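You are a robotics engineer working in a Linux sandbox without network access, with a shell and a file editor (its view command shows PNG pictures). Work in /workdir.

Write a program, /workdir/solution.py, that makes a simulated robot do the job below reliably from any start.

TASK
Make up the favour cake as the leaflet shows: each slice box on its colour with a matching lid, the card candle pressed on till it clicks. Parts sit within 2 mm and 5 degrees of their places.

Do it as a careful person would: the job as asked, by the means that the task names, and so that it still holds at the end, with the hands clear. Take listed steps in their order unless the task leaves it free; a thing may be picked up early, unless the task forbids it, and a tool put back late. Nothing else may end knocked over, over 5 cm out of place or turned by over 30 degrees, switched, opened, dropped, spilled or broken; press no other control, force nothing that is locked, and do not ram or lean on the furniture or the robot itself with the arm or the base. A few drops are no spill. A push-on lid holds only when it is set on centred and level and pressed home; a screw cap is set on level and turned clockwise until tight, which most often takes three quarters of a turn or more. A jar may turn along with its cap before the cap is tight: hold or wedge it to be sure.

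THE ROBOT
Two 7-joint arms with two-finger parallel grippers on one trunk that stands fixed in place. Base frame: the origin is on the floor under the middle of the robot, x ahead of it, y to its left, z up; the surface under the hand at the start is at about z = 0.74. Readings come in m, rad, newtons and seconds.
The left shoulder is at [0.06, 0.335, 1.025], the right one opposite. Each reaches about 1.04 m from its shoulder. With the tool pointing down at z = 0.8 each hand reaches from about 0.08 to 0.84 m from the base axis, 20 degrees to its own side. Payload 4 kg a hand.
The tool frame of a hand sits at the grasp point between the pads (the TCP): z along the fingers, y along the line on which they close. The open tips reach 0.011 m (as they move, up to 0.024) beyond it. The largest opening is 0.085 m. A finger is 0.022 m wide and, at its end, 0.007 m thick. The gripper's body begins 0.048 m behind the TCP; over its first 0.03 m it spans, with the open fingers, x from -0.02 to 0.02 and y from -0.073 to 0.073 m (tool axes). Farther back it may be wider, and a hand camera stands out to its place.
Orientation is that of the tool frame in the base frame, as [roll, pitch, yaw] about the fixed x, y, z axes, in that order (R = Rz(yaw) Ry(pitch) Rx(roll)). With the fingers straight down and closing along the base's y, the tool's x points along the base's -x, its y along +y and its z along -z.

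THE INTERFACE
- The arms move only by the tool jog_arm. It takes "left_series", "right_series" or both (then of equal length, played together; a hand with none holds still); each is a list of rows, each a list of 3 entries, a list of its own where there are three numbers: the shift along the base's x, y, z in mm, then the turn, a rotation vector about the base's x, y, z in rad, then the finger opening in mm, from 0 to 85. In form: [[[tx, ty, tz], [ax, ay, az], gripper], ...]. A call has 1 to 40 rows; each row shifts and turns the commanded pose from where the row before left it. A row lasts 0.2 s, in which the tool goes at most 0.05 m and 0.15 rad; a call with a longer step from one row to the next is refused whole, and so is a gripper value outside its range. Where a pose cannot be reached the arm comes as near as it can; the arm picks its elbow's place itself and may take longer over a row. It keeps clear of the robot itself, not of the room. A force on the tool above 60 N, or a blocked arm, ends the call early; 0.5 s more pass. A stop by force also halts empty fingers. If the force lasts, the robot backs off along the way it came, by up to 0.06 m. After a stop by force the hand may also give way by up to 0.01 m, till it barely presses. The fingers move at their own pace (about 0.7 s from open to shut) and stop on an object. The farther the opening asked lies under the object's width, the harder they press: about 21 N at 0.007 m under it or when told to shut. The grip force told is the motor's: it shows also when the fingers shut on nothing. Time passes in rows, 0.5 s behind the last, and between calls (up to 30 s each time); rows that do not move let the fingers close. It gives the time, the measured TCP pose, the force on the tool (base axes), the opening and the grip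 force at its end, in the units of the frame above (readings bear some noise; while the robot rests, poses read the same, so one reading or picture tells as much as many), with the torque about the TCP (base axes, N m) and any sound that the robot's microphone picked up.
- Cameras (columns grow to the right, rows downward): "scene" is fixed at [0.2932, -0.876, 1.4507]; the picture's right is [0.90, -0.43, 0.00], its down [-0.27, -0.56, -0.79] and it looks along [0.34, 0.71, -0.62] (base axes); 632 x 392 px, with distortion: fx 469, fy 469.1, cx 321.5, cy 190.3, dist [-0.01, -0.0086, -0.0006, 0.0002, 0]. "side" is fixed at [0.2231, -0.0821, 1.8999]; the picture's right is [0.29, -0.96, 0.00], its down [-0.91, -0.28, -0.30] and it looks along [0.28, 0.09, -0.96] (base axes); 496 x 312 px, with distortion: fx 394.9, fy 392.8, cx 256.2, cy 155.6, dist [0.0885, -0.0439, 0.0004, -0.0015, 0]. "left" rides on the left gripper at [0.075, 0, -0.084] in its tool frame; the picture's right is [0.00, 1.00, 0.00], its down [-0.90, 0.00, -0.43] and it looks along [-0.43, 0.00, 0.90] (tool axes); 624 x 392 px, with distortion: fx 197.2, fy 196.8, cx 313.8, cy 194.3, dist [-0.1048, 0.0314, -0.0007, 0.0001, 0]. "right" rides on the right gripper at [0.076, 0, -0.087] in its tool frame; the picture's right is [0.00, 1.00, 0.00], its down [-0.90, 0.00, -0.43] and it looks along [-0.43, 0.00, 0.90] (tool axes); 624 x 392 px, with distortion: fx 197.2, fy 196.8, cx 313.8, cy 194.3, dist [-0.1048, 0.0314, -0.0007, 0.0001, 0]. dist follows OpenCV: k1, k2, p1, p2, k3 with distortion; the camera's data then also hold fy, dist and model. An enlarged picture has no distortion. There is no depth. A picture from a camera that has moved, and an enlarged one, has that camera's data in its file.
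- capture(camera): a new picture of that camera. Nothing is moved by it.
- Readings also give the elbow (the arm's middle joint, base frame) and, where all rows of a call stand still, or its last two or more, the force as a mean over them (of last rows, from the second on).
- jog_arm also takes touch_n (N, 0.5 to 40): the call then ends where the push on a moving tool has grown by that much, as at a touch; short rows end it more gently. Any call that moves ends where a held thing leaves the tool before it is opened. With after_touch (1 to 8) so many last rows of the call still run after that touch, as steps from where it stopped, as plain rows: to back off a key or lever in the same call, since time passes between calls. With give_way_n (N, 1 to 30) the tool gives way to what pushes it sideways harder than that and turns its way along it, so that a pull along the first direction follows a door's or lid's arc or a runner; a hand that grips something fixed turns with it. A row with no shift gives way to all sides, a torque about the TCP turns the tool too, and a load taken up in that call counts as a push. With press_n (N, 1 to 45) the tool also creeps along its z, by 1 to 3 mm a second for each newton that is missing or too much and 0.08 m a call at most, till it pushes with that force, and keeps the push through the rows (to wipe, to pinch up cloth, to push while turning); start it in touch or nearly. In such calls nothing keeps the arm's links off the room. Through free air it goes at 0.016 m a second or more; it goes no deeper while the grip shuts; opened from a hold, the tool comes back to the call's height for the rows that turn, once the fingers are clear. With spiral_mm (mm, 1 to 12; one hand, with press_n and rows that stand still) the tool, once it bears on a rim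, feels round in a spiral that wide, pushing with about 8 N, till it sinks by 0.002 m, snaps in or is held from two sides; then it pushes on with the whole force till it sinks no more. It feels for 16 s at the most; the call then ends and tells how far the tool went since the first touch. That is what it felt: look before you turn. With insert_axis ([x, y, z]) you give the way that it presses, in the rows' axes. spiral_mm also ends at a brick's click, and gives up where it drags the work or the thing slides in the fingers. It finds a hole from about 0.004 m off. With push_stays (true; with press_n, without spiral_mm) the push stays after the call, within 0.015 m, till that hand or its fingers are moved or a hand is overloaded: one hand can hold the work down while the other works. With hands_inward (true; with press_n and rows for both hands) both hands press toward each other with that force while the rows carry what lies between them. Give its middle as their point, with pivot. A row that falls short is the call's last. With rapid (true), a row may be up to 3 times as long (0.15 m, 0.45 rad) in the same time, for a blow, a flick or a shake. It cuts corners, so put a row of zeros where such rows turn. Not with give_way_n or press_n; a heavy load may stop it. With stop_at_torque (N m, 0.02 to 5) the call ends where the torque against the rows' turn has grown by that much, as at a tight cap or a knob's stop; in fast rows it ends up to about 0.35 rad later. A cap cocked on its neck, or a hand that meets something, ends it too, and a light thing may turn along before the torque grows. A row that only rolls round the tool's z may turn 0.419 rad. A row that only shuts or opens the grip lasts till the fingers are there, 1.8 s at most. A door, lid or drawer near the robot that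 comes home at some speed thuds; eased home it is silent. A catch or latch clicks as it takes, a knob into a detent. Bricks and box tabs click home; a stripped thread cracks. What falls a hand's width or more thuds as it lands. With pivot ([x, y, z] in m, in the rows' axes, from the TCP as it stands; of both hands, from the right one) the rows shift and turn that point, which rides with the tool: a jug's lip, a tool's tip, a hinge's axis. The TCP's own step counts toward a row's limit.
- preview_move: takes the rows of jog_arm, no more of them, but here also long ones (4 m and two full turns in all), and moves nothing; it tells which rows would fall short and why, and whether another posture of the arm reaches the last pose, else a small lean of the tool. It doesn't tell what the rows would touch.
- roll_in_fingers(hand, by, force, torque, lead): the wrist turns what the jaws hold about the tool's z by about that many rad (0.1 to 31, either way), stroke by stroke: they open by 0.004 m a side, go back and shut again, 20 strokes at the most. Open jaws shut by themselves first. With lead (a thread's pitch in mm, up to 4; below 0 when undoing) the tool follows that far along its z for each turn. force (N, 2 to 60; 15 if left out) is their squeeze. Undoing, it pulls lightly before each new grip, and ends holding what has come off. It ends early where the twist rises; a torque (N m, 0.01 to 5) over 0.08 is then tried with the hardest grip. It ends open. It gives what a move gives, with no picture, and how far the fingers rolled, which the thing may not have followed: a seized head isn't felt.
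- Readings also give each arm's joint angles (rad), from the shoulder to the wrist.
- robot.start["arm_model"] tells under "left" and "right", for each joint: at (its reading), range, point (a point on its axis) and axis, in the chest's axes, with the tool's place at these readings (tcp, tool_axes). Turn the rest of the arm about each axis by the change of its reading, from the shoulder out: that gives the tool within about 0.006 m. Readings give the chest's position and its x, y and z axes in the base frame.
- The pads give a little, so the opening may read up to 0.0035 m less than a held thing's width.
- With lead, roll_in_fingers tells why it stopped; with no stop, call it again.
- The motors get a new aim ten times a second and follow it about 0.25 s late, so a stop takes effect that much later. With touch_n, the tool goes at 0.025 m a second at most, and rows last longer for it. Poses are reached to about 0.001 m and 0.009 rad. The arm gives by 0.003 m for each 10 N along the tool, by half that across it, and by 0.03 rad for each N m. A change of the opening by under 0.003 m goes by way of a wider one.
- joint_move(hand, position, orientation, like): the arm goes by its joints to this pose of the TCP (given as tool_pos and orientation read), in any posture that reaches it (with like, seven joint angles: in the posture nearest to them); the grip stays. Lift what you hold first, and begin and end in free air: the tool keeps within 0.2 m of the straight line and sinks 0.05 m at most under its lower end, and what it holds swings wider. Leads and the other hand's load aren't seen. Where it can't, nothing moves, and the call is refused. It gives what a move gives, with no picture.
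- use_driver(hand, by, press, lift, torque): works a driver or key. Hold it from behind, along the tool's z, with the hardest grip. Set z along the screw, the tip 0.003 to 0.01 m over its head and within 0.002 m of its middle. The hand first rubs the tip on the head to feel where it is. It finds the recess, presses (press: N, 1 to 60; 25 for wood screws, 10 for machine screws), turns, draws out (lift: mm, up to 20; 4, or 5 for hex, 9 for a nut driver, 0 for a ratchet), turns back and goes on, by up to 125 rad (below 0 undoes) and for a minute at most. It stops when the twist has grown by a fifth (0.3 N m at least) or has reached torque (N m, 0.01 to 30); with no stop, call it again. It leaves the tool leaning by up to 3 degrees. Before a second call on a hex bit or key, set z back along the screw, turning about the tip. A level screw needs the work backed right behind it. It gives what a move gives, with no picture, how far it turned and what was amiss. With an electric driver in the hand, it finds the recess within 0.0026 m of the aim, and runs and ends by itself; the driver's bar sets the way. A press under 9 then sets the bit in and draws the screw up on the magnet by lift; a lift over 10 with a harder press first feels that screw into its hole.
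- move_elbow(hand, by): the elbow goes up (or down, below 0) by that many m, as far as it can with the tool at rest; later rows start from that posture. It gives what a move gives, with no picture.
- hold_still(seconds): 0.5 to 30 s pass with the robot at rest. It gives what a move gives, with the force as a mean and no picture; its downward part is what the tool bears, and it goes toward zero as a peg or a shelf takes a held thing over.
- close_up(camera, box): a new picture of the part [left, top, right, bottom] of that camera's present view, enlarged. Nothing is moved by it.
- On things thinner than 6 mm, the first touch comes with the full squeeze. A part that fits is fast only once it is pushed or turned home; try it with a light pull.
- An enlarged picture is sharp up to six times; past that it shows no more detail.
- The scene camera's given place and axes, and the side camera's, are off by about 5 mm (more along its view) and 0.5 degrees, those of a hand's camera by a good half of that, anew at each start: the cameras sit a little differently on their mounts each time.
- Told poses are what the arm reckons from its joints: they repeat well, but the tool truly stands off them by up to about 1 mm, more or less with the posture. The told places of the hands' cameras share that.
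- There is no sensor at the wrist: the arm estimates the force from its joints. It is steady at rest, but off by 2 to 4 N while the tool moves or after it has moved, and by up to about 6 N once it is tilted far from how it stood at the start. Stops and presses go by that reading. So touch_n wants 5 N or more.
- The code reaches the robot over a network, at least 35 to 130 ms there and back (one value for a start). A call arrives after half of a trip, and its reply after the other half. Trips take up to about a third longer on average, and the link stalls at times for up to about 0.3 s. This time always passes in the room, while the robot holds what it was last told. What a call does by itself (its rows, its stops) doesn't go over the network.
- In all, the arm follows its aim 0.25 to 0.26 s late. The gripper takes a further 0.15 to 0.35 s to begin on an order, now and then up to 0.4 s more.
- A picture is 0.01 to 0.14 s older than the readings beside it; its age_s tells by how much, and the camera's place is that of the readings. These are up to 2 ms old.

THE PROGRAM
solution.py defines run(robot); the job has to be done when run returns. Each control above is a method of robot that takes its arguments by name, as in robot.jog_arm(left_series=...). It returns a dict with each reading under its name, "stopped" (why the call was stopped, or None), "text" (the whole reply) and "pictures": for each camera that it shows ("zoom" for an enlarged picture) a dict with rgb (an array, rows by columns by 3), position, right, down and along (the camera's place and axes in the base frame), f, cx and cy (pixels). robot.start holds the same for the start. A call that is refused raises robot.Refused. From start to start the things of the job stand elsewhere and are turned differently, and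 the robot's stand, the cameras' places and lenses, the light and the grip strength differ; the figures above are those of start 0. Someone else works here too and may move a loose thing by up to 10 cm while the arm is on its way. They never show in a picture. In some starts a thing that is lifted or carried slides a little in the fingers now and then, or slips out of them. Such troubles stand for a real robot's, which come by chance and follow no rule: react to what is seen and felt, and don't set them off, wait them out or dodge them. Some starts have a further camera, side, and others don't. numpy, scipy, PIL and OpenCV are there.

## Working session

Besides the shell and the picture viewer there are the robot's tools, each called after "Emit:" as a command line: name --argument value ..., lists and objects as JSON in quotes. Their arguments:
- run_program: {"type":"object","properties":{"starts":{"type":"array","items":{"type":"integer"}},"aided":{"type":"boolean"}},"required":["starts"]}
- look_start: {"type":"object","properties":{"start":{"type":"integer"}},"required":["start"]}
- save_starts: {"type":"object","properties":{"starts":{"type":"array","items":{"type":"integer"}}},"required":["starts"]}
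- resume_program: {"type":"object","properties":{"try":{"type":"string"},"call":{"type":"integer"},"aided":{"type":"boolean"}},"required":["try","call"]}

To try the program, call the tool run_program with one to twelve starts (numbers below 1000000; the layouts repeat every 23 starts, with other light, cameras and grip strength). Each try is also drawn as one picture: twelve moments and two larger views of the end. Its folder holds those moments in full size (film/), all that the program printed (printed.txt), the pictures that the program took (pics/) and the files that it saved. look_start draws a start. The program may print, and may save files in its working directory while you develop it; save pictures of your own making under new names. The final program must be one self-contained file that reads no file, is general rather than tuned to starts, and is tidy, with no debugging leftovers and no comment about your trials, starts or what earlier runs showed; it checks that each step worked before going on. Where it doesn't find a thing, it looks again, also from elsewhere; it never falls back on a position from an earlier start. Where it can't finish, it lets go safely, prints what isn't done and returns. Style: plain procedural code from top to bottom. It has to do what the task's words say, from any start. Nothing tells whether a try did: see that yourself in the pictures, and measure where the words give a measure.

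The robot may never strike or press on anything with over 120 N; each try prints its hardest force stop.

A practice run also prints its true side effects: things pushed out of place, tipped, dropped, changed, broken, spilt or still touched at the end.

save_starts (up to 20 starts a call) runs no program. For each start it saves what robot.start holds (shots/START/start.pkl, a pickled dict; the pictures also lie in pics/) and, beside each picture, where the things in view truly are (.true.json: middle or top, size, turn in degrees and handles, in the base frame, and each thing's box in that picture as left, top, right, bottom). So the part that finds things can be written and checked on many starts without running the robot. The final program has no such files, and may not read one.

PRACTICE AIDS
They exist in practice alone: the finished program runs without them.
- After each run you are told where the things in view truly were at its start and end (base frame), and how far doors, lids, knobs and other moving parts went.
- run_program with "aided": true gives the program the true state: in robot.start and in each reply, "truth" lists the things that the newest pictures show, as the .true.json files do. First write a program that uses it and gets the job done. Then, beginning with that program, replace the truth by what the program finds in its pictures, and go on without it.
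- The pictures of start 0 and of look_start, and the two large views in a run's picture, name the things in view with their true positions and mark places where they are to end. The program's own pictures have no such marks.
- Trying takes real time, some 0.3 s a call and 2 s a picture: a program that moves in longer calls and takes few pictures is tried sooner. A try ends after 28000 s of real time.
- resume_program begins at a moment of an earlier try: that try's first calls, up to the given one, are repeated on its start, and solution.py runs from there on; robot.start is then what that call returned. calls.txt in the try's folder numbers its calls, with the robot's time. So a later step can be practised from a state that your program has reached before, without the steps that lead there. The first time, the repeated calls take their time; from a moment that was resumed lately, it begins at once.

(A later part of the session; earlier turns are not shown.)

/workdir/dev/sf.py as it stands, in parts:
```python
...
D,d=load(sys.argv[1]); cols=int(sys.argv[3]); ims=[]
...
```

```bash
cd /workdir && cat dev/debug.py dev/build.sh dev/ed.py dev/lg.sh dev/sf.py dev/ld.py; ls runs
```

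```text
# ======== debug wrapper (not part of the final program)
import pickle as _pk, time as _time, builtins as _b, traceback as _tb
_LOG=open('log.txt','w'); _ST={'call':0,'t':0,'view':0}; _FITS=[]; _VIEWS={}; _SUM=[]; _CK={}
def _log(*a): _b.print('[%d %.0fs]'%(_ST['call'],_ST['t']),*a,file=_LOG,flush=True)
def print(*a): _log('PRINT',*a); _SUM.append('[%d] '%_ST['call']+' '.join(map(str,a)))
def _p(p): return None if p is None else (p[:3,3].round(1).tolist(),np.degrees(Rotation.from_matrix(p[:3,:3]).as_euler('xyz')).round(1).tolist())
class _R:
    def __init__(s,r): s.r=r; s.start=r.start; s.Refused=r.Refused
    def __getattr__(s,n):
        def f(**k):
            r=getattr(s.r,n)(**k); _ST['call']+=1; _ST['t']=r.get('time_s',_ST['t'])
            if n in('capture','close_up'):
                _ST['pic']=list(r['pictures'].values())[0]; _ST['truth']=r.get('truth'); return r
            h=k.get('hand') or ('left' if 'left_series' in k else 'right')
            x=[l[:300] for l in r['text'].split('\n') if not l.startswith(('left_','right_','chest','time','left joints','right joints'))]
            _log('  .',n,h,len(k.get(h+'_series',[])),{a:b for a,b in k.items() if 'series' not in a and a!='hand'} or '',np.round(np.array(r[h+'_tool_pos'])*1000,1).tolist(),'F',r[h+'_contact_force'],'w',r[h+'_width'],r[h+'_grip_force'],'q',r[h+'_joint angles'][3:],('!! '+str(x)) if x else '')
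            return r
        return f
def _wrap(name,before=None,after=None):
    g=globals()
    if name not in g: return
    o=g[name]
    def f(*a,**k):
        if before: before(*a,**k)
        t=_time.time(); r=o(*a,**k); t=_time.time()-t
        if after: after(r,*a,**k)
        if t>8 and name.startswith('plan'): _log('SLOW',name,round(t))
        return r
    g[name]=f
def _look(v,world,hand,*a,**k):
    v['id']=_ST['call']; pic=dict(_ST['pic']); pic['rgb']=cv2.imencode('.png',np.ascontiguousarray(pic['rgb']))[1]
    _VIEWS[v['id']]=dict(pic=pic,hand=hand,pose=v['pose'],grey=world['cameras'][hand]['grey'],fingers=v['fingers'],tool=world['tool'][hand],things=[dict(t) for t in world['things']],truth=_ST['truth'])
def _fit(r,v,things,others,spread,pivot=None):
    if _ST.get('quiet'): return
    _FITS.append(dict(view=v.get('id'),things=[dict(t) for t in things],others=[dict(t) for t in others],spread=spread,pivot=pivot,result=r))
    _log('  fit#%d'%(len(_FITS)-1),things[0]['kind'],len(things),_p(r[0]@things[0]['pose']),'share %.2f'%r[1],'moved %.1f'%norm((r[0]@things[0]['pose']-things[0]['pose'])[:3,3]))
def _seated(r,world,hand,part,seat):
    o=inv(nearest_seat(world,part,seat))@_FITS[-1]['result'][0]@_FITS[-1]['things'][0]['pose']; _log('SEATED',seat,_p(o))
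def _ck(world,*a):
    _log('FILL',*a); _CK[_ST['call']]=_pk.dumps({k:v for k,v in world.items() if k!='robot'})
_wrap('look',None,_look); _wrap('fit',None,_fit); _wrap('check_seated',None,_seated); _wrap('fill',_ck)
_wrap('calibrate',None,lambda r,w,h:_log('CAL',h,_p(w['cameras'][h]['error']),_p(w['board']['pose']),w['colours'],w['cameras'][h]['grey']))
_wrap('likeliest',lambda *a:_ST.update(quiet=1),lambda r,v,g,k,sp:(_ST.update(quiet=0),_log('  likeliest',len(g),r and name_of(r)),r and fit(v,[r],k,(.1,.1,.1,.001,.001,.001))))
_wrap('least_squares',None,lambda r,*a,**k:_log('  residuals',r.fun.round(1).tolist()))
_wrap('find_leaflet',None,lambda r,*a:_log('LEAFLET',_p(r)))
_wrap('survey',None,lambda r,w:[_log('THING',t['kind'],t.get('colour'),_p(t['pose'])) for t in w['things']])
_wrap('plan_transfer',None,lambda r,w,p,s:_log('PLAN',name_of(p),_p(p['pose']),round(r[0],2),r[1],'lean',r[2] is not None and round(np.degrees(np.arccos(min(1,-r[2][2,2])))),'to',_p(r[3]),r[4:]))
_wrap('pick_up',lambda w,p,h,g:_log('PICK',name_of(p),h,_p(p['pose'])))
_wrap('measure_in_hand',lambda w,h,v:_ST.update(ih=w['in_hand']),lambda r,w,h,v:_log('INHAND change',_p(inv(_ST['ih'])@w['in_hand'])))
def _st(r,w,h,g,pace=0,**k):
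    if w['held'] and pace==1.5: _log('DOWN',w['held']['kind'],'tool-goal',(w['tool'][h]-g)[:3,3].round(1)-(0,0,3),w['reading'][h+'_contact_force'])
_wrap('straight',None,_st)
_run=run
def run(robot):
    t=_time.time()
    try: _run(_R(robot))
    except Exception: print(_tb.format_exc()[-700:])
    _pk.dump(dict(fits=_FITS,views=_VIEWS,ck=_CK),open('dbg.pkl','wb'))
    _b.print('\n'.join(_SUM)); _b.print('real %.0f s cpu %.0f s, %d pictures'%(_time.time()-t,_time.process_time(),len(_VIEWS)))
#!/bin/bash
cd /workdir; cat dev/p1.py dev/p2.py dev/p3.py dev/p4.py > dev/main.py; cp dev/main.py solution.py
[ "$1" = final ] || cat dev/debug.py >> solution.py
python3 -c "exec(open('dev/main.py').read())"
def sub(f,*pairs):
    p='/workdir/dev/'+f; s=open(p).read()
    for a,b in zip(pairs[::2],pairs[1::2]):
        if a not in s: print('MISSING in',f,':',a[:70])
        s=s.replace(a,b)
    open(p,'w').write(s)
def between(f,a,b,new):
    p='/workdir/dev/'+f; s=open(p).read()
    i=s.index(a); j=s.index(b,i) if b else len(s)
    open(p,'w').write(s[:i]+new+s[j:])
#!/bin/bash
# lg.sh run from to
awk -F'[][ ]' -v a=$2 -v b=$3 '$2>=a && $2<=b' /workdir/runs/$1*/log.txt | sed "s/ jog_arm//; s/ q \[[-0-9., ]*\]//; s/: the force on the tool changed.*/ TOUCH/; s/ (left hand)//; s/ (right hand)//; s/, /,/g; s/'touch_n': /t/" | cut -c1-220
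# sf.py run out cols fitno...   draws fits
exec(open('/workdir/dev/ld.py').read())
D,d=load(sys.argv[1]); cols=int(sys.argv[3]); ims=[]
sc=2 if cols==1 else 1.25 if cols==2 else 0.85
for n in sys.argv[4:]:
    img=None
    for m,col in zip(n.split(','),((255,0,0),(0,0,255))):
        if m[0] in 'vr':
            v=getview(D,int(m[1:])); img=draw(v,[],scale=sc)
            if m[0]=='v':
                for t in D['views'][v['id']]['things']: img=draw(v,[t],scale=sc,img=img)
        else:
            f=D['fits'][int(m)]; v=getview(D,f['view'])
            img=draw(v,[dict(t,pose=f['result'][0]@t['pose']) for t in f['things']],f['others'],sc,col,img)
    c=np.zeros((int(392*sc)+2,int(624*sc)+2,3),np.uint8); img=img[:c.shape[0],:c.shape[1]]; c[:img.shape[0],:img.shape[1]]=img
    cv2.putText(c,n,(5,20),0,.7,(255,255,0),2); ims.append(c)
while len(ims)%cols: ims.append(ims[0]*0)
save(sys.argv[2],np.vstack([np.hstack(ims[i:i+cols]) for i in range(0,len(ims),cols)]))
import pickle,sys,re
exec(open('/workdir/dev/main.py').read())
np.set_printoptions(precision=2,suppress=True,linewidth=200)
def load(run):
    import glob
    d=glob.glob('/workdir/runs/%s*'%run)[0]
    return pickle.load(open(d+'/dbg.pkl','rb')),d
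def getview(D,i):
    v=D['views'][i]; pic=dict(v['pic']); pic['rgb']=cv2.imdecode(pic['rgb'],1)
    w=make_view(pic,v['pose'] if 'pose' in v else camera_pose(pic)@v['error'],v['grey']); w['fingers']=v['fingers']; w['id']=i
    return w
def P(p): return None if p is None else (p[:3,3].round(1).tolist(),np.degrees(Rotation.from_matrix(p[:3,:3]).as_euler('xyz')).round(1).tolist())
def draw(view,things,others=(),scale=2,col=(255,0,0),img=None):
    if img is None: img=cv2.resize(np.clip(view['rgb'],0,255).astype(np.uint8),None,fx=scale,fy=scale,interpolation=cv2.INTER_CUBIC)
    things=[t for t in things if len(SHAPES[t['kind']]['edges'])]
    if things:
        pts,_=visible_edges(view,things,list(others))
        for p in project(view,pts): cv2.circle(img,tuple(int(round(x)) for x in (p+.5)*scale-.5),1,col,-1)
    return img
def save(name,img): cv2.imwrite('/workdir/out/'+name,img[:,:,::-1])
003_start0
004_start0
005_start0
006_start0
007_start0
008_start0
009_start0
010_start0
011_start0
011_start1
011_start2
011_start3
012_start0
012_start1
012_start2
012_start3
012_start4
012_start5
013_start12
013_start13
013_start15
013_start16
013_start17
013_start20
013_start22
013_start6
013_start7
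013_start8
013_start9
```

```bash
cd /workdir && for s in 9 17 22; do echo == $s; grep -n "PRINT\|FILL\|DOWN\|SEATED\|PLAN\|INHAND" runs/013_start$s/log.txt | cut -c1-200 | tail -32; done
```

```text
== 9
148:[96 174s] PLAN yellow box ([562.6, 518.6, 739.3], [-0.2, 0.0, 64.2]) 0.35 left lean 0 to None ()
160:[104 190s] INHAND change ([-0.0, 0.4, 0.7], [-0.1, -0.0, -0.1])
165:[107 194s] INHAND change ([0.2, -0.2, 0.3], [0.1, -0.0, -0.1])
168:[109 199s] DOWN box tool-goal [0.1 0.2 0.7] [0.3, 1.3, 0.9]
173:[112 201s] SEATED ('box', 1) ([0.0, 0.2, 0.3], [0.0, -0.2, -0.0])
174:[112 201s] FILL ('box', 4)
175:[112 201s] PLAN yellow box ([562.6, 518.6, 739.3], [-0.2, 0.0, 64.2]) 0.51 left lean 8 to None ()
187:[120 222s] INHAND change ([0.1, -0.4, 0.7], [0.2, -0.0, 0.0])
192:[123 227s] INHAND change ([0.0, 0.1, 0.0], [0.1, -0.0, 0.1])
195:[125 231s] DOWN box tool-goal [-0.  -0.4  0.8] [-0.3, 1.6, 1.6]
200:[128 233s] SEATED ('box', 4) ([0.2, -0.1, 0.0], [0.2, -0.2, 0.2])
201:[128 233s] FILL ('box', 2)
202:[128 233s] PLAN teal box ([866.0, 374.4, 738.7], [0.2, -0.3, 168.8]) 3.85 left lean 32 to None ()
214:[136 255s] INHAND change ([0.6, -0.1, 1.3], [0.2, 0.1, -0.3])
219:[139 259s] INHAND change ([-0.1, 0.1, 0.0], [0.1, 0.0, -0.0])
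222:[141 262s] DOWN box tool-goal [ 0.1 -0.3 14.7] [-2.1, -1.5, 0.6]
227:[144 266s] INHAND change ([0.1, 0.0, -0.1], [0.0, -0.1, -0.0])
232:[147 270s] INHAND change ([0.0, -0.1, 0.0], [0.0, -0.1, -0.0])
235:[149 273s] DOWN box tool-goal [ 0.2  0.2 14.6] [-2.5, -0.1, 1.5]
240:[152 277s] INHAND change ([-0.0, 0.2, -0.1], [0.0, -0.0, -0.0])
245:[155 281s] INHAND change ([-0.0, -0.1, 0.0], [0.0, -0.1, 0.0])
248:[157 284s] DOWN box tool-goal [ 0.1  0.3 14.4] [-2.6, 0.4, 1.5]
253:[160 287s] INHAND change ([0.0, 0.1, -0.1], [0.0, -0.0, -0.0])
258:[163 292s] INHAND change ([0.0, -0.1, 0.0], [0.0, -0.1, 0.0])
261:[165 295s] DOWN box tool-goal [-0.4  0.2 14.5] [-2.6, 0.6, 1.5]
266:[168 298s] INHAND change ([-0.1, 0.2, -0.1], [0.0, 0.1, -0.1])
271:[171 302s] INHAND change ([-0.0, -0.1, 0.0], [0.0, -0.0, 0.0])
274:[173 305s] DOWN box tool-goal [ 0.5 -0.2 14.2] [-3.4, 0.9, 2.0]
279:[176 309s] INHAND change ([0.0, 0.1, -0.0], [0.0, 0.0, -0.0])
284:[179 313s] INHAND change ([-0.0, -0.0, 0.0], [-0.0, -0.0, 0.1])
287:[181 316s] DOWN box tool-goal [-0.1 -0.4 14.4] [-1.8, -0.7, 1.9]
289:[182 317s] PRINT the teal box does not go in
== 17
168:[101 185s] PLAN yellow box ([755.5, 411.4, 739.3], [0.1, -0.0, -120.8]) 0.37 left lean 4 to None ()
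180:[109 201s] INHAND change ([0.3, -0.2, 1.4], [-0.3, 0.0, -0.1])
185:[112 205s] INHAND change ([-0.1, 0.1, -0.0], [0.2, 0.0, 0.1])
188:[114 210s] DOWN box tool-goal [ 0.3 -1.2  0.9] [-1.5, 0.6, 4.7]
193:[117 213s] SEATED ('box', 4) ([0.5, 0.2, 0.1], [-0.1, 0.0, 0.1])
194:[117 213s] FILL ('box', 3)
195:[117 213s] PLAN pink box ([737.2, 167.7, 739.7], [0.0, -0.1, 62.3]) 1.06 left lean 4 to None ()
208:[126 232s] INHAND change ([-0.2, 0.1, 1.4], [0.1, -0.0, -0.0])
213:[129 236s] INHAND change ([0.1, -0.1, 0.1], [-0.1, -0.1, 0.0])
216:[131 241s] DOWN box tool-goal [ 0.2 -0.8  0. ] [-0.7, 0.2, 4.7]
221:[134 244s] SEATED ('box', 3) ([0.1, -0.0, 0.1], [-0.3, -0.1, 0.0])
222:[134 244s] FILL ('box', 2)
223:[134 244s] PLAN teal box ([955.9, 345.2, 739.5], [-0.0, -0.0, -129.2]) 4.05 left lean 36 to None ()
236:[143 264s] INHAND change ([0.8, -0.3, 1.1], [-0.1, -0.1, -0.1])
241:[146 269s] INHAND change ([-0.1, -0.0, 0.1], [0.0, 0.1, 0.1])
244:[148 272s] DOWN box tool-goal [ 1.   0.  19.6] [-0.4, -1.2, 3.7]
249:[151 275s] INHAND change ([0.1, 0.0, 0.1], [-0.1, -0.0, -0.0])
254:[154 280s] INHAND change ([-0.2, -0.0, 0.1], [0.1, 0.2, 0.1])
257:[156 283s] DOWN box tool-goal [-0.7  0.2 13.9] [0.1, -0.9, 3.3]
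262:[159 286s] INHAND change ([0.2, 0.0, -0.1], [-0.1, -0.1, -0.1])
267:[162 290s] INHAND change ([-0.1, -0.1, 0.1], [0.1, 0.1, 0.1])
270:[164 294s] DOWN box tool-goal [ 0.3 -0.5 13.7] [-1.4, -0.6, 2.2]
275:[167 297s] INHAND change ([0.1, -0.1, 0.1], [-0.1, -0.1, -0.1])
280:[170 301s] INHAND change ([-0.0, 0.1, -0.1], [0.0, 0.1, 0.0])
283:[172 304s] DOWN box tool-goal [ 0.2  0.  13.7] [-0.9, -1.4, 2.4]
288:[175 308s] INHAND change ([0.1, -0.0, 0.1], [-0.1, -0.1, -0.0])
293:[178 312s] INHAND change ([-0.0, 0.0, -0.1], [0.0, 0.1, 0.0])
296:[180 315s] DOWN box tool-goal [ 0.5  0.6 13.8] [-0.2, -1.4, 2.4]
301:[183 320s] INHAND change ([0.0, -0.0, 0.1], [-0.1, -0.1, -0.0])
306:[186 324s] INHAND change ([-0.1, 0.0, 0.0], [0.1, 0.1, 0.1])
309:[188 327s] DOWN box tool-goal [ 0.4  0.1 13.9] [0.0, -0.8, 3.6]
311:[189 328s] PRINT the teal box does not go in
== 22
76:[48 91s] FILL ('box', 5)
77:[48 91s] PLAN teal box ([735.0, 345.0, 739.3], [-0.0, 0.2, 75.3]) 1.53 left lean 20 to None ()
78:[48 91s] PLAN teal box ([899.5, 222.8, 739.2], [-0.1, -0.0, 47.3]) 2.79 left lean 36 to None ()
91:[57 112s] INHAND change ([-4.2, -2.4, 1.0], [-1.6, 2.9, -0.2])
96:[60 116s] INHAND change ([-0.0, -0.1, -0.3], [-0.0, 0.1, 0.0])
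99:[62 120s] DOWN box tool-goal [ 1.   0.1 12.2] [1.4, -0.1, 1.1]
104:[65 123s] INHAND change ([3.9, 2.2, 0.9], [0.9, -1.6, 0.1])
109:[68 127s] INHAND change ([-3.9, -2.1, -0.6], [-0.9, 1.5, -0.2])
112:[70 131s] DOWN box tool-goal [ 0.8  0.4 12.2] [2.3, -0.1, 0.9]
117:[73 134s] INHAND change ([-0.0, 0.5, -2.8], [0.0, 0.1, 0.1])
122:[76 138s] INHAND change ([-0.0, -0.6, -1.0], [-0.0, -0.0, -0.0])
125:[78 142s] DOWN box tool-goal [1.2 0.3 8.1] [1.2, 1.1, 1.9]
130:[81 146s] INHAND change ([0.0, 0.3, 0.3], [0.0, -0.0, 0.0])
135:[84 150s] INHAND change ([-0.0, -0.3, -0.4], [0.0, 0.0, -0.0])
138:[86 154s] DOWN box tool-goal [0.9 0.3 8.3] [2.3, 1.2, 2.7]
143:[89 157s] INHAND change ([0.0, 0.8, 1.2], [0.0, -0.0, 0.0])
148:[92 161s] INHAND change ([-0.0, -0.6, -0.8], [-0.0, 0.0, -0.1])
151:[94 165s] DOWN box tool-goal [ 0.3 -0.1  8.6] [2.7, 0.5, 1.2]
156:[97 169s] INHAND change ([0.0, -0.3, -0.3], [-0.0, -0.0, 0.0])
161:[100 173s] INHAND change ([-0.0, 0.2, 0.1], [0.0, -0.0, -0.0])
164:[102 176s] DOWN box tool-goal [ 0.7 -0.3  8.7] [4.1, 0.4, 2.2]
166:[103 178s] PRINT the teal box does not go in
```

```bash
cd /workdir && dev/lg.sh 013_start9 128 150; grep -n "141\b" runs/013_start9/calls.txt | cut -c1-400; grep "^\[141" runs/013_start9/log.txt | cut -c1-700; echo; dev/lg.sh 013_start22 48 72
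```

```text
[128 233s]   fit#48 board 4 ([615.7,80.2,741.2],[-0.2,-0.1,-0.1]) share 0.93 moved 0.0
[128 233s]   fit#49 box 1 ([592.7,40.7,747.3],[0.4,-0.3,-119.9]) share 0.91 moved 0.2
[128 233s] SEATED ('box',4) ([0.2,-0.1,0.0],[0.2,-0.2,0.2])
[128 233s] FILL ('box',2)
[128 233s] PLAN teal box ([866.0,374.4,738.7],[0.2,-0.3,168.8]) 3.85 left lean 32 to None ()
[128 233s] PICK teal box left ([866.0,374.4,738.7],[0.2,-0.3,168.8])
[129 241s]   . left 32  [843.0,420.4,838.1] F [-1.7,-0.3,0.1] w 0.0199 0.0 
[130 241s]   likeliest 3 teal box
[130 241s]   fit#50 box 1 ([862.0,373.6,740.6],[-0.2,-0.4,168.7]) share 0.88 moved 0.0
[131 242s]   . left 2  [841.4,415.6,834.4] F [-0.2,0.8,-1.2] w 0.0199 0.1 
[132 245s]   . left 12 {t8} [861.5,397.8,790.0] F [-2.1,0.6,0.5] w 0.0199 0.0 
[133 247s]   . left 1  [861.5,398.0,790.1] F [-2.2,0.7,0.3] w 0.0024 26.7 
[134 248s]   . left 5  [861.6,398.2,810.6] F [-2.6,0.0,-1.3] w 0.0024 27.3 
[135 255s]   . left 30  [612.1,136.0,854.3] F [-1.1,0.3,-1.0] w 0.0024 26.7 
[136 255s]   fit#51 board 5 ([615.0,80.0,740.4],[0.0,-0.1,0.1]) share 0.91 moved 1.1
[136 255s]   fit#52 box 1 ([592.6,119.0,805.6],[0.5,0.4,119.7]) share 0.88 moved 1.4
[136 255s] INHAND change ([0.6,-0.1,1.3],[0.2,0.1,-0.3])
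[137 257s]   . left 4  [610.8,135.7,853.3] F [-2.9,0.6,-0.7] w 0.0024 27.3 
[138 259s]   . left 9 {t8} [610.6,135.4,813.7] F [-1.7,0.8,-0.7] w 0.0024 27.3 
[139 259s]   fit#53 board 5 ([615.2,80.0,740.9],[-0.1,-0.1,-0.0]) share 0.82 moved 0.6
[139 259s]   fit#54 box 1 ([591.6,118.6,764.8],[-0.1,0.1,120.2]) share 0.89 moved 0.1
[139 259s] INHAND change ([-0.1,0.1,0.0],[0.1,0.0,-0.0])
[140 260s]   . left 2  [611.2,135.7,811.8] F [-2.4,-0.7,-1.2] w 0.0024 27.2 
[141 262s]   . left 14 {t6} [611.7,136.0,810.4] F [-2.1,-1.5,0.6] w 0.0024 27.4 !! ["stopped in row 5 TOUCH
[141 262s] DOWN box tool-goal [ 0.1 -0.3 14.7] [-2.1,-1.5,0.6]
[142 263s]   . left 3  [611.6,136.2,813.9] F [-2.1,-0.4,-0.6] w 0.0024 26.6 
[143 266s]   . left 11  [611.3,136.1,853.3] F [-0.9,-1.4,-0.4] w 0.0024 27.1 
[144 266s]   fit#55 board 5 ([615.8,80.2,740.8],[-0.2,-0.0,-0.2]) share 0.82 moved 0.7
[144 266s]   fit#56 box 1 ([592.1,119.5,804.2],[-0.1,0.0,119.7]) share 0.90 moved 0.1
[144 266s] INHAND change ([0.1,0.0,-0.1],[0.0,-0.1,-0.0])
[145 268s]   . left 4  [612.1,136.6,853.1] F [-2.0,-0.4,-0.7] w 0.0024 27.5 
[146 270s]   . left 9 {t8} [612.0,136.8,813.6] F [-1.9,-0.2,-0.5] w 0.0024 26.8 
[147 270s]   fit#57 board 5 ([616.0,80.4,740.9],[-0.2,-0.0,-0.4]) share 0.82 moved 0.3
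[147 270s]   fit#58 box 1 ([592.9,119.8,764.7],[0.1,0.4,119.7]) share 0.90 moved 0.1
[147 270s] INHAND change ([0.0,-0.1,0.0],[0.0,-0.1,-0.0])
[148 271s]   . left 2  [612.6,136.8,811.6] F [-2.5,-0.6,0.2] w 0.0024 27.8 
[149 273s]   . left 14 {t6} [612.9,137.0,810.3] F [-2.5,-0.1,1.5] w 0.0024 26.7 !! ["stopped in row 5 TOUCH
[149 273s] DOWN box tool-goal [ 0.2  0.2 14.6] [-2.5,-0.1,1.5]
[150 274s]   . left 3  [612.9,136.2,814.0] F [-1.6,-0.4,-0.4] w 0.0024 27.3 
141:141 262.0 s jog_arm
[141 262s]   . jog_arm left 14 {'touch_n': 6} [611.7, 136.0, 810.4] F [-2.1, -1.5, 0.6] w 0.0024 27.4 q [1.466, -0.764, 0.915, -1.114] !! ["stopped in row 5 (left hand): the force on the tool changed by as much as was asked; the commanded pose now lies on the row's line, as far along as the tool got"]
[141 262s] DOWN box tool-goal [ 0.1 -0.3 14.7] [-2.1, -1.5, 0.6]

[48 91s] THING board None ([683.7,-70.9,740.0],[0.0,0.0,0.4])
[48 91s] THING leaflet None ([914.0,-64.5,740.0],[0.0,0.0,-0.9])
[48 91s] THING lid teal ([680.0,-260.5,739.5],[-0.0,0.0,85.8])
[48 91s] THING lid yellow ([583.4,-331.9,739.4],[-0.0,0.1,3.1])
[48 91s] THING lid pink ([733.8,-375.7,739.5],[0.0,0.1,28.7])
[48 91s] THING lid yellow ([846.9,-265.3,739.5],[-0.0,0.0,161.7])
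[48 91s] THING candle None ([849.2,-71.8,748.3],[-0.1,0.1,-0.0])
[48 91s] THING block None ([849.2,-71.8,740.3],[-0.1,0.1,-0.0])
[48 91s] THING box pink ([477.5,46.9,739.8],[-0.0,-0.2,-0.9])
[48 91s] THING box yellow ([583.4,94.5,739.7],[-0.0,-0.2,-5.4])
[48 91s] THING box pink ([721.2,119.3,739.4],[0.0,-0.1,8.5])
[48 91s] THING lid teal ([568.0,-479.2,739.8],[0.1,0.2,-10.0])
[48 91s] THING lid pink ([679.7,-482.0,739.8],[-0.2,-0.0,-93.2])
[48 91s] THING box yellow ([557.5,317.5,739.2],[0.2,0.1,-165.4])
[48 91s] THING box teal ([735.0,345.0,739.3],[-0.0,0.2,75.3])
[48 91s] THING box teal ([899.5,222.8,739.2],[-0.1,-0.0,47.3])
[48 91s] FILL ('box',5)
[48 91s] PLAN teal box ([735.0,345.0,739.3],[-0.0,0.2,75.3]) 1.53 left lean 20 to None ()
[48 91s] PLAN teal box ([899.5,222.8,739.2],[-0.1,-0.0,47.3]) 2.79 left lean 36 to None ()
[48 91s] PICK teal box left ([735.0,345.0,739.3],[-0.0,0.2,75.3])
[49 98s]   . left 29  [718.6,328.3,837.2] F [1.3,1.0,1.3] w 0.0203 0.1 
[50 99s]   . move_elbow left 0 {'by': 0.02020749649575187} [718.6,327.7,836.9] F [1.5,0.1,0.7] w 0.0203 0.1 
[51 99s]   likeliest 3 teal box
[51 99s]   fit#22 box 1 ([734.0,343.2,740.9],[-0.0,0.2,75.3]) share 0.97 moved 0.0
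[52 100s]   . left 2  [717.6,329.1,832.4] F [2.4,-0.4,2.3] w 0.0203 0.0 
[53 103s]   . left 11 {t8} [713.3,344.2,789.2] F [1.1,-0.7,2.1] w 0.0203 0.0 
[54 104s]   . left 1  [713.3,344.2,789.3] F [2.0,-1.0,1.7] w 0.0023 19.4 
[55 106s]   . left 5  [713.0,343.8,809.5] F [1.6,-0.1,1.8] w 0.0023 19.6 
[56 112s]   . left 29  [722.4,-97.2,852.8] F [2.4,-0.5,0.2] w 0.0023 19.8 
[57 112s]   fit#23 board 1 ([682.9,-70.0,740.6],[0.0,-0.1,0.5]) share 0.93 moved 1.3
[57 112s]   fit#24 box 1 ([702.6,-108.2,805.0],[-1.6,2.7,-59.8]) share 0.80 moved 4.9
[57 112s] INHAND change ([-4.2,-2.4,1.0],[-1.6,2.9,-0.2])
[58 114s]   . left 4  [723.4,-97.1,853.1] F [1.6,1.3,2.3] w 0.0023 19.7 
[59 116s]   . left 9 {t8} [723.5,-97.6,813.6] F [1.7,0.2,0.5] w 0.0023 19.3 
[60 116s]   fit#25 board 1 ([682.7,-70.3,741.0],[0.1,-0.1,0.6]) share 0.88 moved 0.5
[60 116s]   fit#26 box 1 ([706.0,-110.2,765.0],[-0.1,-0.0,-59.3]) share 0.80 moved 0.3
[60 116s] INHAND change ([-0.0,-0.1,-0.3],[-0.0,0.1,0.0])
[61 118s]   . left 2  [723.7,-97.5,811.8] F [3.0,0.2,0.7] w 0.0023 19.5 
[62 120s]   . left 14 {t6} [724.1,-96.9,807.8] F [1.4,-0.1,1.1] w 0.0023 19.5 !! ["stopped in row 9 TOUCH
[62 120s] DOWN box tool-goal [ 1.   0.1 12.2] [1.4,-0.1,1.1]
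[63 121s]   . left 4  [722.9,-97.0,813.4] F [2.1,-0.3,-0.6] w 0.0023 19.2 
[64 123s]   . left 8  [722.9,-97.7,853.3] F [2.4,-0.1,0.0] w 0.0023 19.4 
[65 123s]   fit#27 board 1 ([682.8,-70.6,741.1],[0.1,-0.1,0.7]) share 0.90 moved 0.4
[65 123s]   fit#28 box 1 ([709.3,-112.5,805.6],[0.8,-1.6,-59.2]) share 0.86 moved 4.5
[65 123s] INHAND change ([3.9,2.2,0.9],[0.9,-1.6,0.1])
[66 125s]   . left 4  [720.4,-95.8,851.9] F [1.5,-0.8,-1.0] w 0.0023 19.4 
[67 127s]   . left 9 {t8} [720.8,-96.0,813.7] F [1.2,1.0,-1.1] w 0.0023 19.4 
[68 127s]   fit#29 board 1 ([682.9,-70.2,741.1],[0.1,-0.1,0.5]) share 0.96 moved 0.4
[68 127s]   fit#30 box 1 ([702.3,-107.5,765.4],[-0.5,1.4,-59.9]) share 0.80 moved 4.5
[68 127s] INHAND change ([-3.9,-2.1,-0.6],[-0.9,1.5,-0.2])
[69 128s]   . left 2  [723.1,-96.6,812.1] F [2.6,-1.2,0.0] w 0.0023 19.5 
[70 131s]   . left 14 {t6} [724.1,-96.6,807.8] F [2.3,-0.1,0.9] w 0.0023 18.9 !! ["stopped in row 8 TOUCH
[70 131s] DOWN box tool-goal [ 0.8  0.4 12.2] [2.3,-0.1,0.9]
[71 132s]   . left 4  [723.2,-96.8,814.2] F [2.6,1.1,-1.4] w 0.0023 19.7 
[72 134s]   . left 8  [723.0,-97.2,852.8] F [3.2,2.1,1.2] w 0.0023 19.1 
```

```bash
cd /workdir && python3 dev/sf.py 013_start22 a.png 2 23,24 25,26 27,28 29,30 && python3 dev/sf.py 013_start9 b.png 2 51,52 53,54 r139 r147; ls runs/013_start9 runs/013_start9/film
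```

```text
runs/013_start9:
calls.txt
dbg.pkl
film
film.png
log.txt
pics
printed.txt
solution.py

runs/013_start9/film:
00_0s.png
01_25s.png
02_42s.png
03_67s.png
04_90s.png
05_116s.png
06_132s.png
07_162s.png
08_194s.png
09_241s.png
10_270s.png
11_317s.png
```

View /workdir/out/a.png

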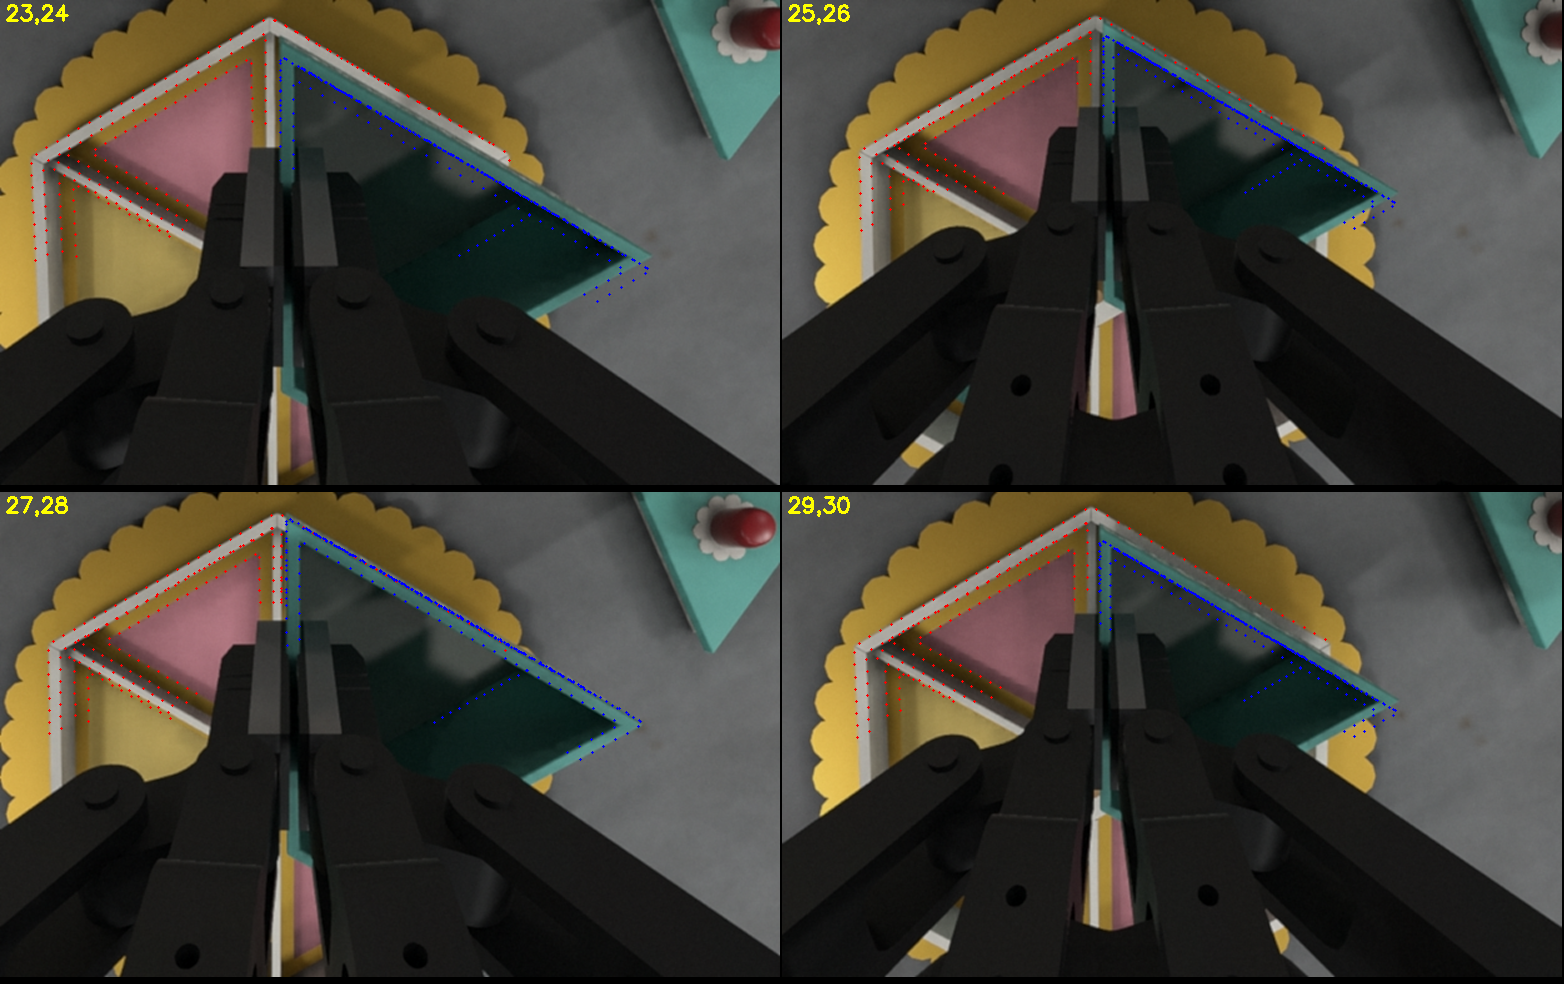

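View /workdir/out/b.png

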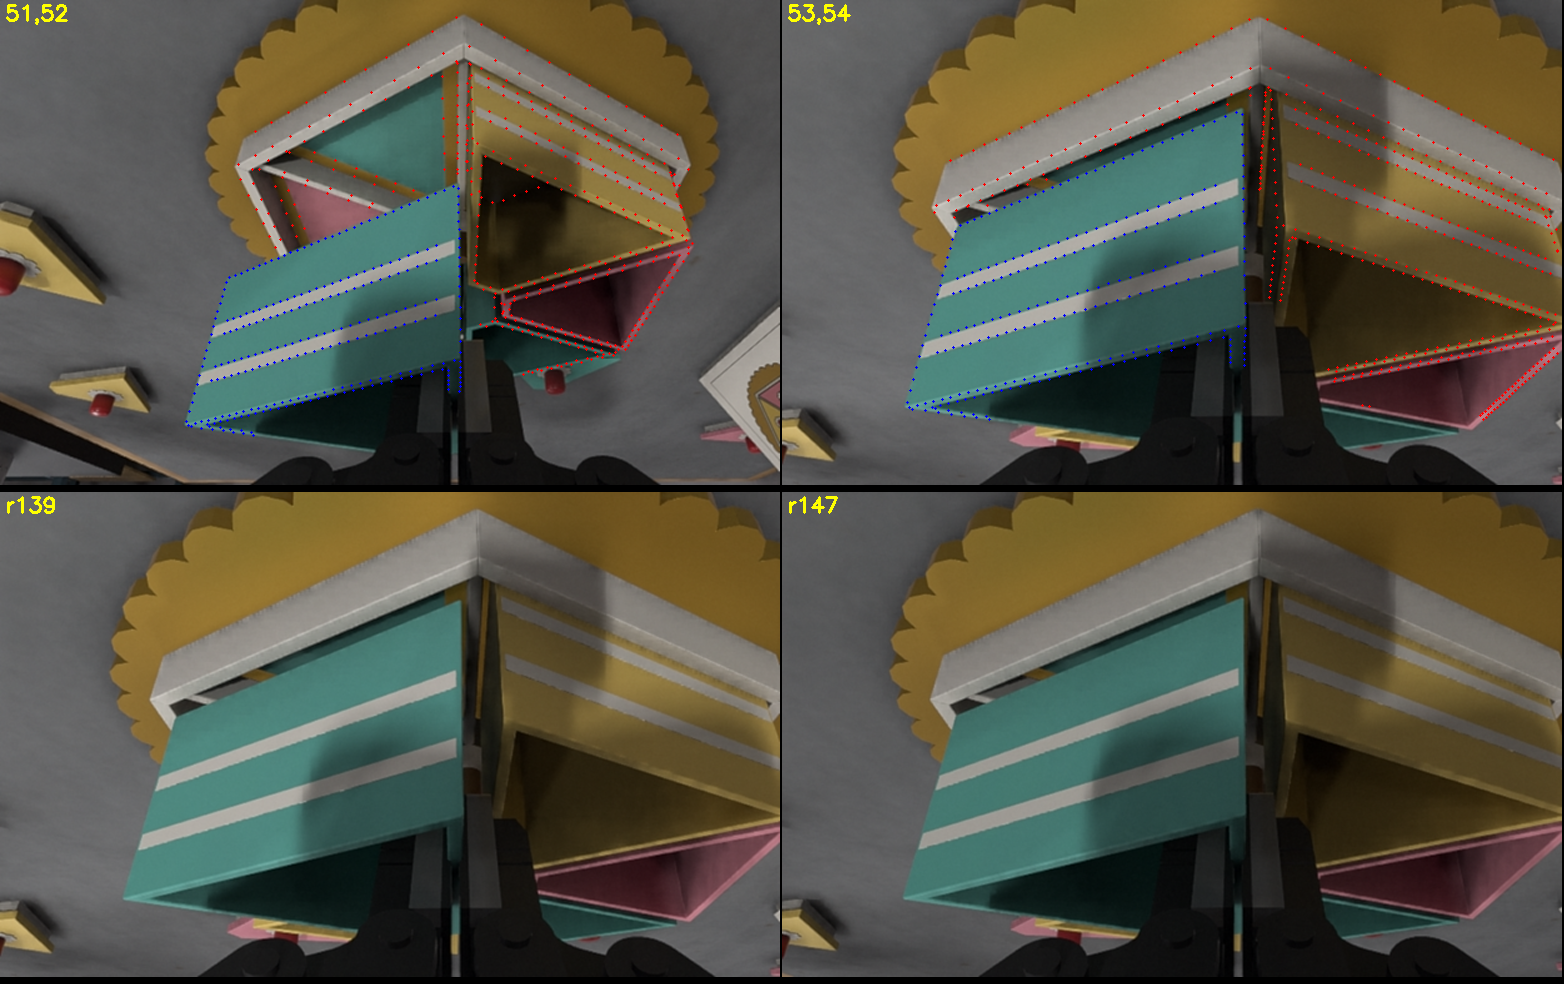

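```bash
cd /workdir && for s in 6 13 20; do echo == $s; grep -B3 "points another" runs/013_start$s/log.txt | grep -v jog_arm | cut -c1-160; grep "PICK" runs/013_start$s/log.txt | grep box| cut -c1-120; done; for s in 12 15; do echo == $s; grep -B4 "no longer" runs/013_start$s/log.txt | grep -v jog_arm | cut -c1-160 | head -8; done; dev/lg.sh 013_start16 0 12
```

```text
== 6
[50 101s]   likeliest 3 teal box
[50 101s]   fit#22 box 1 ([794.5, 195.9, 741.1], [0.1, 0.3, -119.2]) share 0.83 moved 0.0
[50 101s] PRINT the teal box points another way than it seemed to
--
[52 104s]   likeliest 3 teal box
[52 104s]   fit#23 box 1 ([785.8, 191.5, 741.1], [0.1, -0.2, 0.8]) share 0.96 moved 0.0
[52 104s] PRINT the teal box points another way than it seemed to
--
[70 137s]   likeliest 3 pink box
[70 137s]   fit#31 box 1 ([692.5, 268.0, 741.0], [0.1, 0.1, -140.5]) share 0.79 moved 0.0
[70 137s] PRINT the pink box points another way than it seemed to
--
[72 142s]   likeliest 3 pink box
[72 142s]   fit#32 box 1 ([682.5, 267.2, 741.2], [-0.2, -0.1, -20.6]) share 0.95 moved 0.0
[72 142s] PRINT the pink box points another way than it seemed to
[48 96s] PICK teal box left ([788.3, 190.7, 739.7], [-0.1, -0.1, 0.9])
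[50 101s] PICK teal box left ([794.5, 195.9, 741.1], [0.1, 0.3, -119.2])
[52 104s] PICK teal box left ([785.8, 191.5, 741.1], [0.1, -0.2, 0.8])
[68 133s] PICK pink box left ([683.9, 267.0, 740.1], [-0.1, -0.0, -20.5])
[70 137s] PICK pink box left ([692.5, 268.0, 741.0], [0.1, 0.1, -140.5])
[72 142s] PICK pink box left ([682.5, 267.2, 741.2], [-0.2, -0.1, -20.6])
[88 171s] PICK yellow box left ([511.0, -30.0, 739.9], [-0.1, -0.1, -3.4])
[104 200s] PICK yellow box left ([669.3, 144.8, 739.4], [-0.0, -0.1, -61.6])
[120 227s] PICK pink box left ([511.0, 147.6, 739.7], [0.0, 0.1, 88.3])
[137 256s] PICK teal box left ([937.9, 311.0, 740.0], [-0.1, 0.1, 100.1])
== 13
[88 153s]   likeliest 3 yellow box
[88 153s]   fit#36 box 1 ([510.6, 368.7, 741.2], [-0.2, -0.1, 39.3]) share 0.95 moved 0.0
[88 153s] PRINT the yellow box points another way than it seemed to
[54 91s] PICK teal box left ([739.8, 384.6, 739.5], [-0.1, 0.0, 46.0])
[70 121s] PICK pink box left ([526.6, 225.2, 739.1], [0.2, 0.0, -94.4])
[86 149s] PICK yellow box left ([519.5, 372.0, 739.1], [0.1, 0.2, 159.3])
[88 153s] PICK yellow box left ([510.6, 368.7, 741.2], [-0.2, -0.1, 39.3])
[104 182s] PICK yellow box left ([864.6, 379.5, 738.7], [0.1, -0.1, 175.4])
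[121 218s] PICK pink box left ([726.1, 190.1, 739.3], [0.3, 0.0, -147.3])
[137 245s] PICK teal box left ([386.9, 243.0, 738.6], [0.1, 0.2, 171.8])
== 20
[82 149s]   likeliest 3 teal box
[82 149s]   fit#30 box 1 ([711.5, 223.6, 740.6], [0.4, -0.2, -166.6]) share 0.90 moved 0.0
[82 149s] PRINT the teal box points another way than it seemed to
--
[151 284s]   likeliest 3 yellow box
[151 284s]   fit#59 box 1 ([729.6, 338.8, 741.1], [0.1, -0.4, -77.9]) share 0.94 moved 0.0
[151 284s] PRINT the yellow box points another way than it seemed to
[62 109s] PICK yellow box left ([489.0, 286.7, 739.9], [-0.1, 0.2, 75.4])
[80 143s] PICK teal box left ([704.6, 215.7, 739.1], [0.6, 1.5, 73.2])
[82 149s] PICK teal box left ([711.5, 223.6, 740.6], [0.4, -0.2, -166.6])
[99 183s] PICK pink box left ([697.5, 123.0, 740.5], [-0.1, -0.0, 173.5])
[115 214s] PICK pink box left ([506.2, 122.5, 740.4], [0.0, -0.1, 111.0])
[132 247s] PICK teal box left ([818.0, 209.0, 739.6], [-0.1, 0.1, 58.5])
[149 278s] PICK yellow box left ([727.9, 330.3, 739.5], [-0.2, 0.1, 42.1])
[151 284s] PICK yellow box left ([729.6, 338.8, 741.1], [0.1, -0.4, -77.9])
== 12
[248 454s] PLAN candle ([826.7, 21.4, 748.3], [-0.1, 0.1, -0.0]) 1.52 right lean 28 to None ()
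[248 454s] PICK candle right ([826.7, 21.4, 748.3], [-0.1, 0.1, -0.0])
[250 458s]   likeliest 1 None
[250 458s] PRINT the candle is no longer where it was
--
[260 478s] PLAN candle ([827.4, 19.3, 748.2], [0.1, 0.2, 0.0]) 1.36 left lean 24 to None ()
[260 478s] PICK candle left ([827.4, 19.3, 748.2], [0.1, 0.2, 0.0])
[262 483s]   likeliest 1 None
== 15
[282 509s] PLAN candle ([810.5, -9.2, 748.2], [-0.1, 0.2, -0.0]) 1.16 right lean 24 to None ()
[282 509s] PICK candle right ([810.5, -9.2, 748.2], [-0.1, 0.2, -0.0])
[284 512s]   likeliest 1 None
[284 512s] PRINT the candle is no longer where it was
--
[293 540s] PLAN candle ([810.9, -8.5, 748.1], [-0.1, 0.1, -0.0]) 1.17 right lean 24 to None ()
[293 540s] PICK candle right ([810.9, -8.5, 748.1], [-0.1, 0.1, -0.0])
[295 544s]   likeliest 1 None
[1 5s]   . left 21  [380.8,559.6,1039.8] F [-1.9,-3.2,-1.0] w 0.0853 0.0 
[2 10s]   . right 21  [379.2,-560.1,1040.1] F [-0.2,-3.4,-0.3] w 0.0853 0.1 
[3 13s]   . right 14  [579.8,-129.2,1030.0] F [-1.4,-1.6,0.2] w 0.0853 0.1 
[5 13s]   fit#0 board 1 ([670.4,30.3,739.0],[0.1,-0.2,0.0]) share 0.87 moved 1.1
[6 19s]   . right 25  [586.4,90.2,1030.0] F [-1.1,-0.6,2.1] w 0.0853 0.1 
[7 19s] LEAFLET ([850.0,34.5,740.0],[0.0,0.0,1.7])
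[8 22s]   . right 8  [710.7,4.3,931.3] F [0.5,-2.0,2.5] w 0.0853 0.1 
[9 22s]   fit#1 board 1 ([660.9,29.1,740.3],[-0.1,-0.0,0.1]) share 0.58 moved 9.7
[9 22s] PRINT Traceback (most recent call last):
```

```bash
cd /workdir && python3 dev/sf.py 013_start6 a1.png 3 v50 22 23 v70 31 32 && python3 dev/sf.py 013_start12 a2.png 3 v250 v262 && python3 dev/sf.py 013_start16 a3.png 3 0 v9 1 && python3 -c "
import cv2,numpy as np
cv2.imwrite('out/a.png',np.vstack([cv2.imread('out/a%d.png'%i) for i in (1,2,3)]))"
```

```text
(no output)
```

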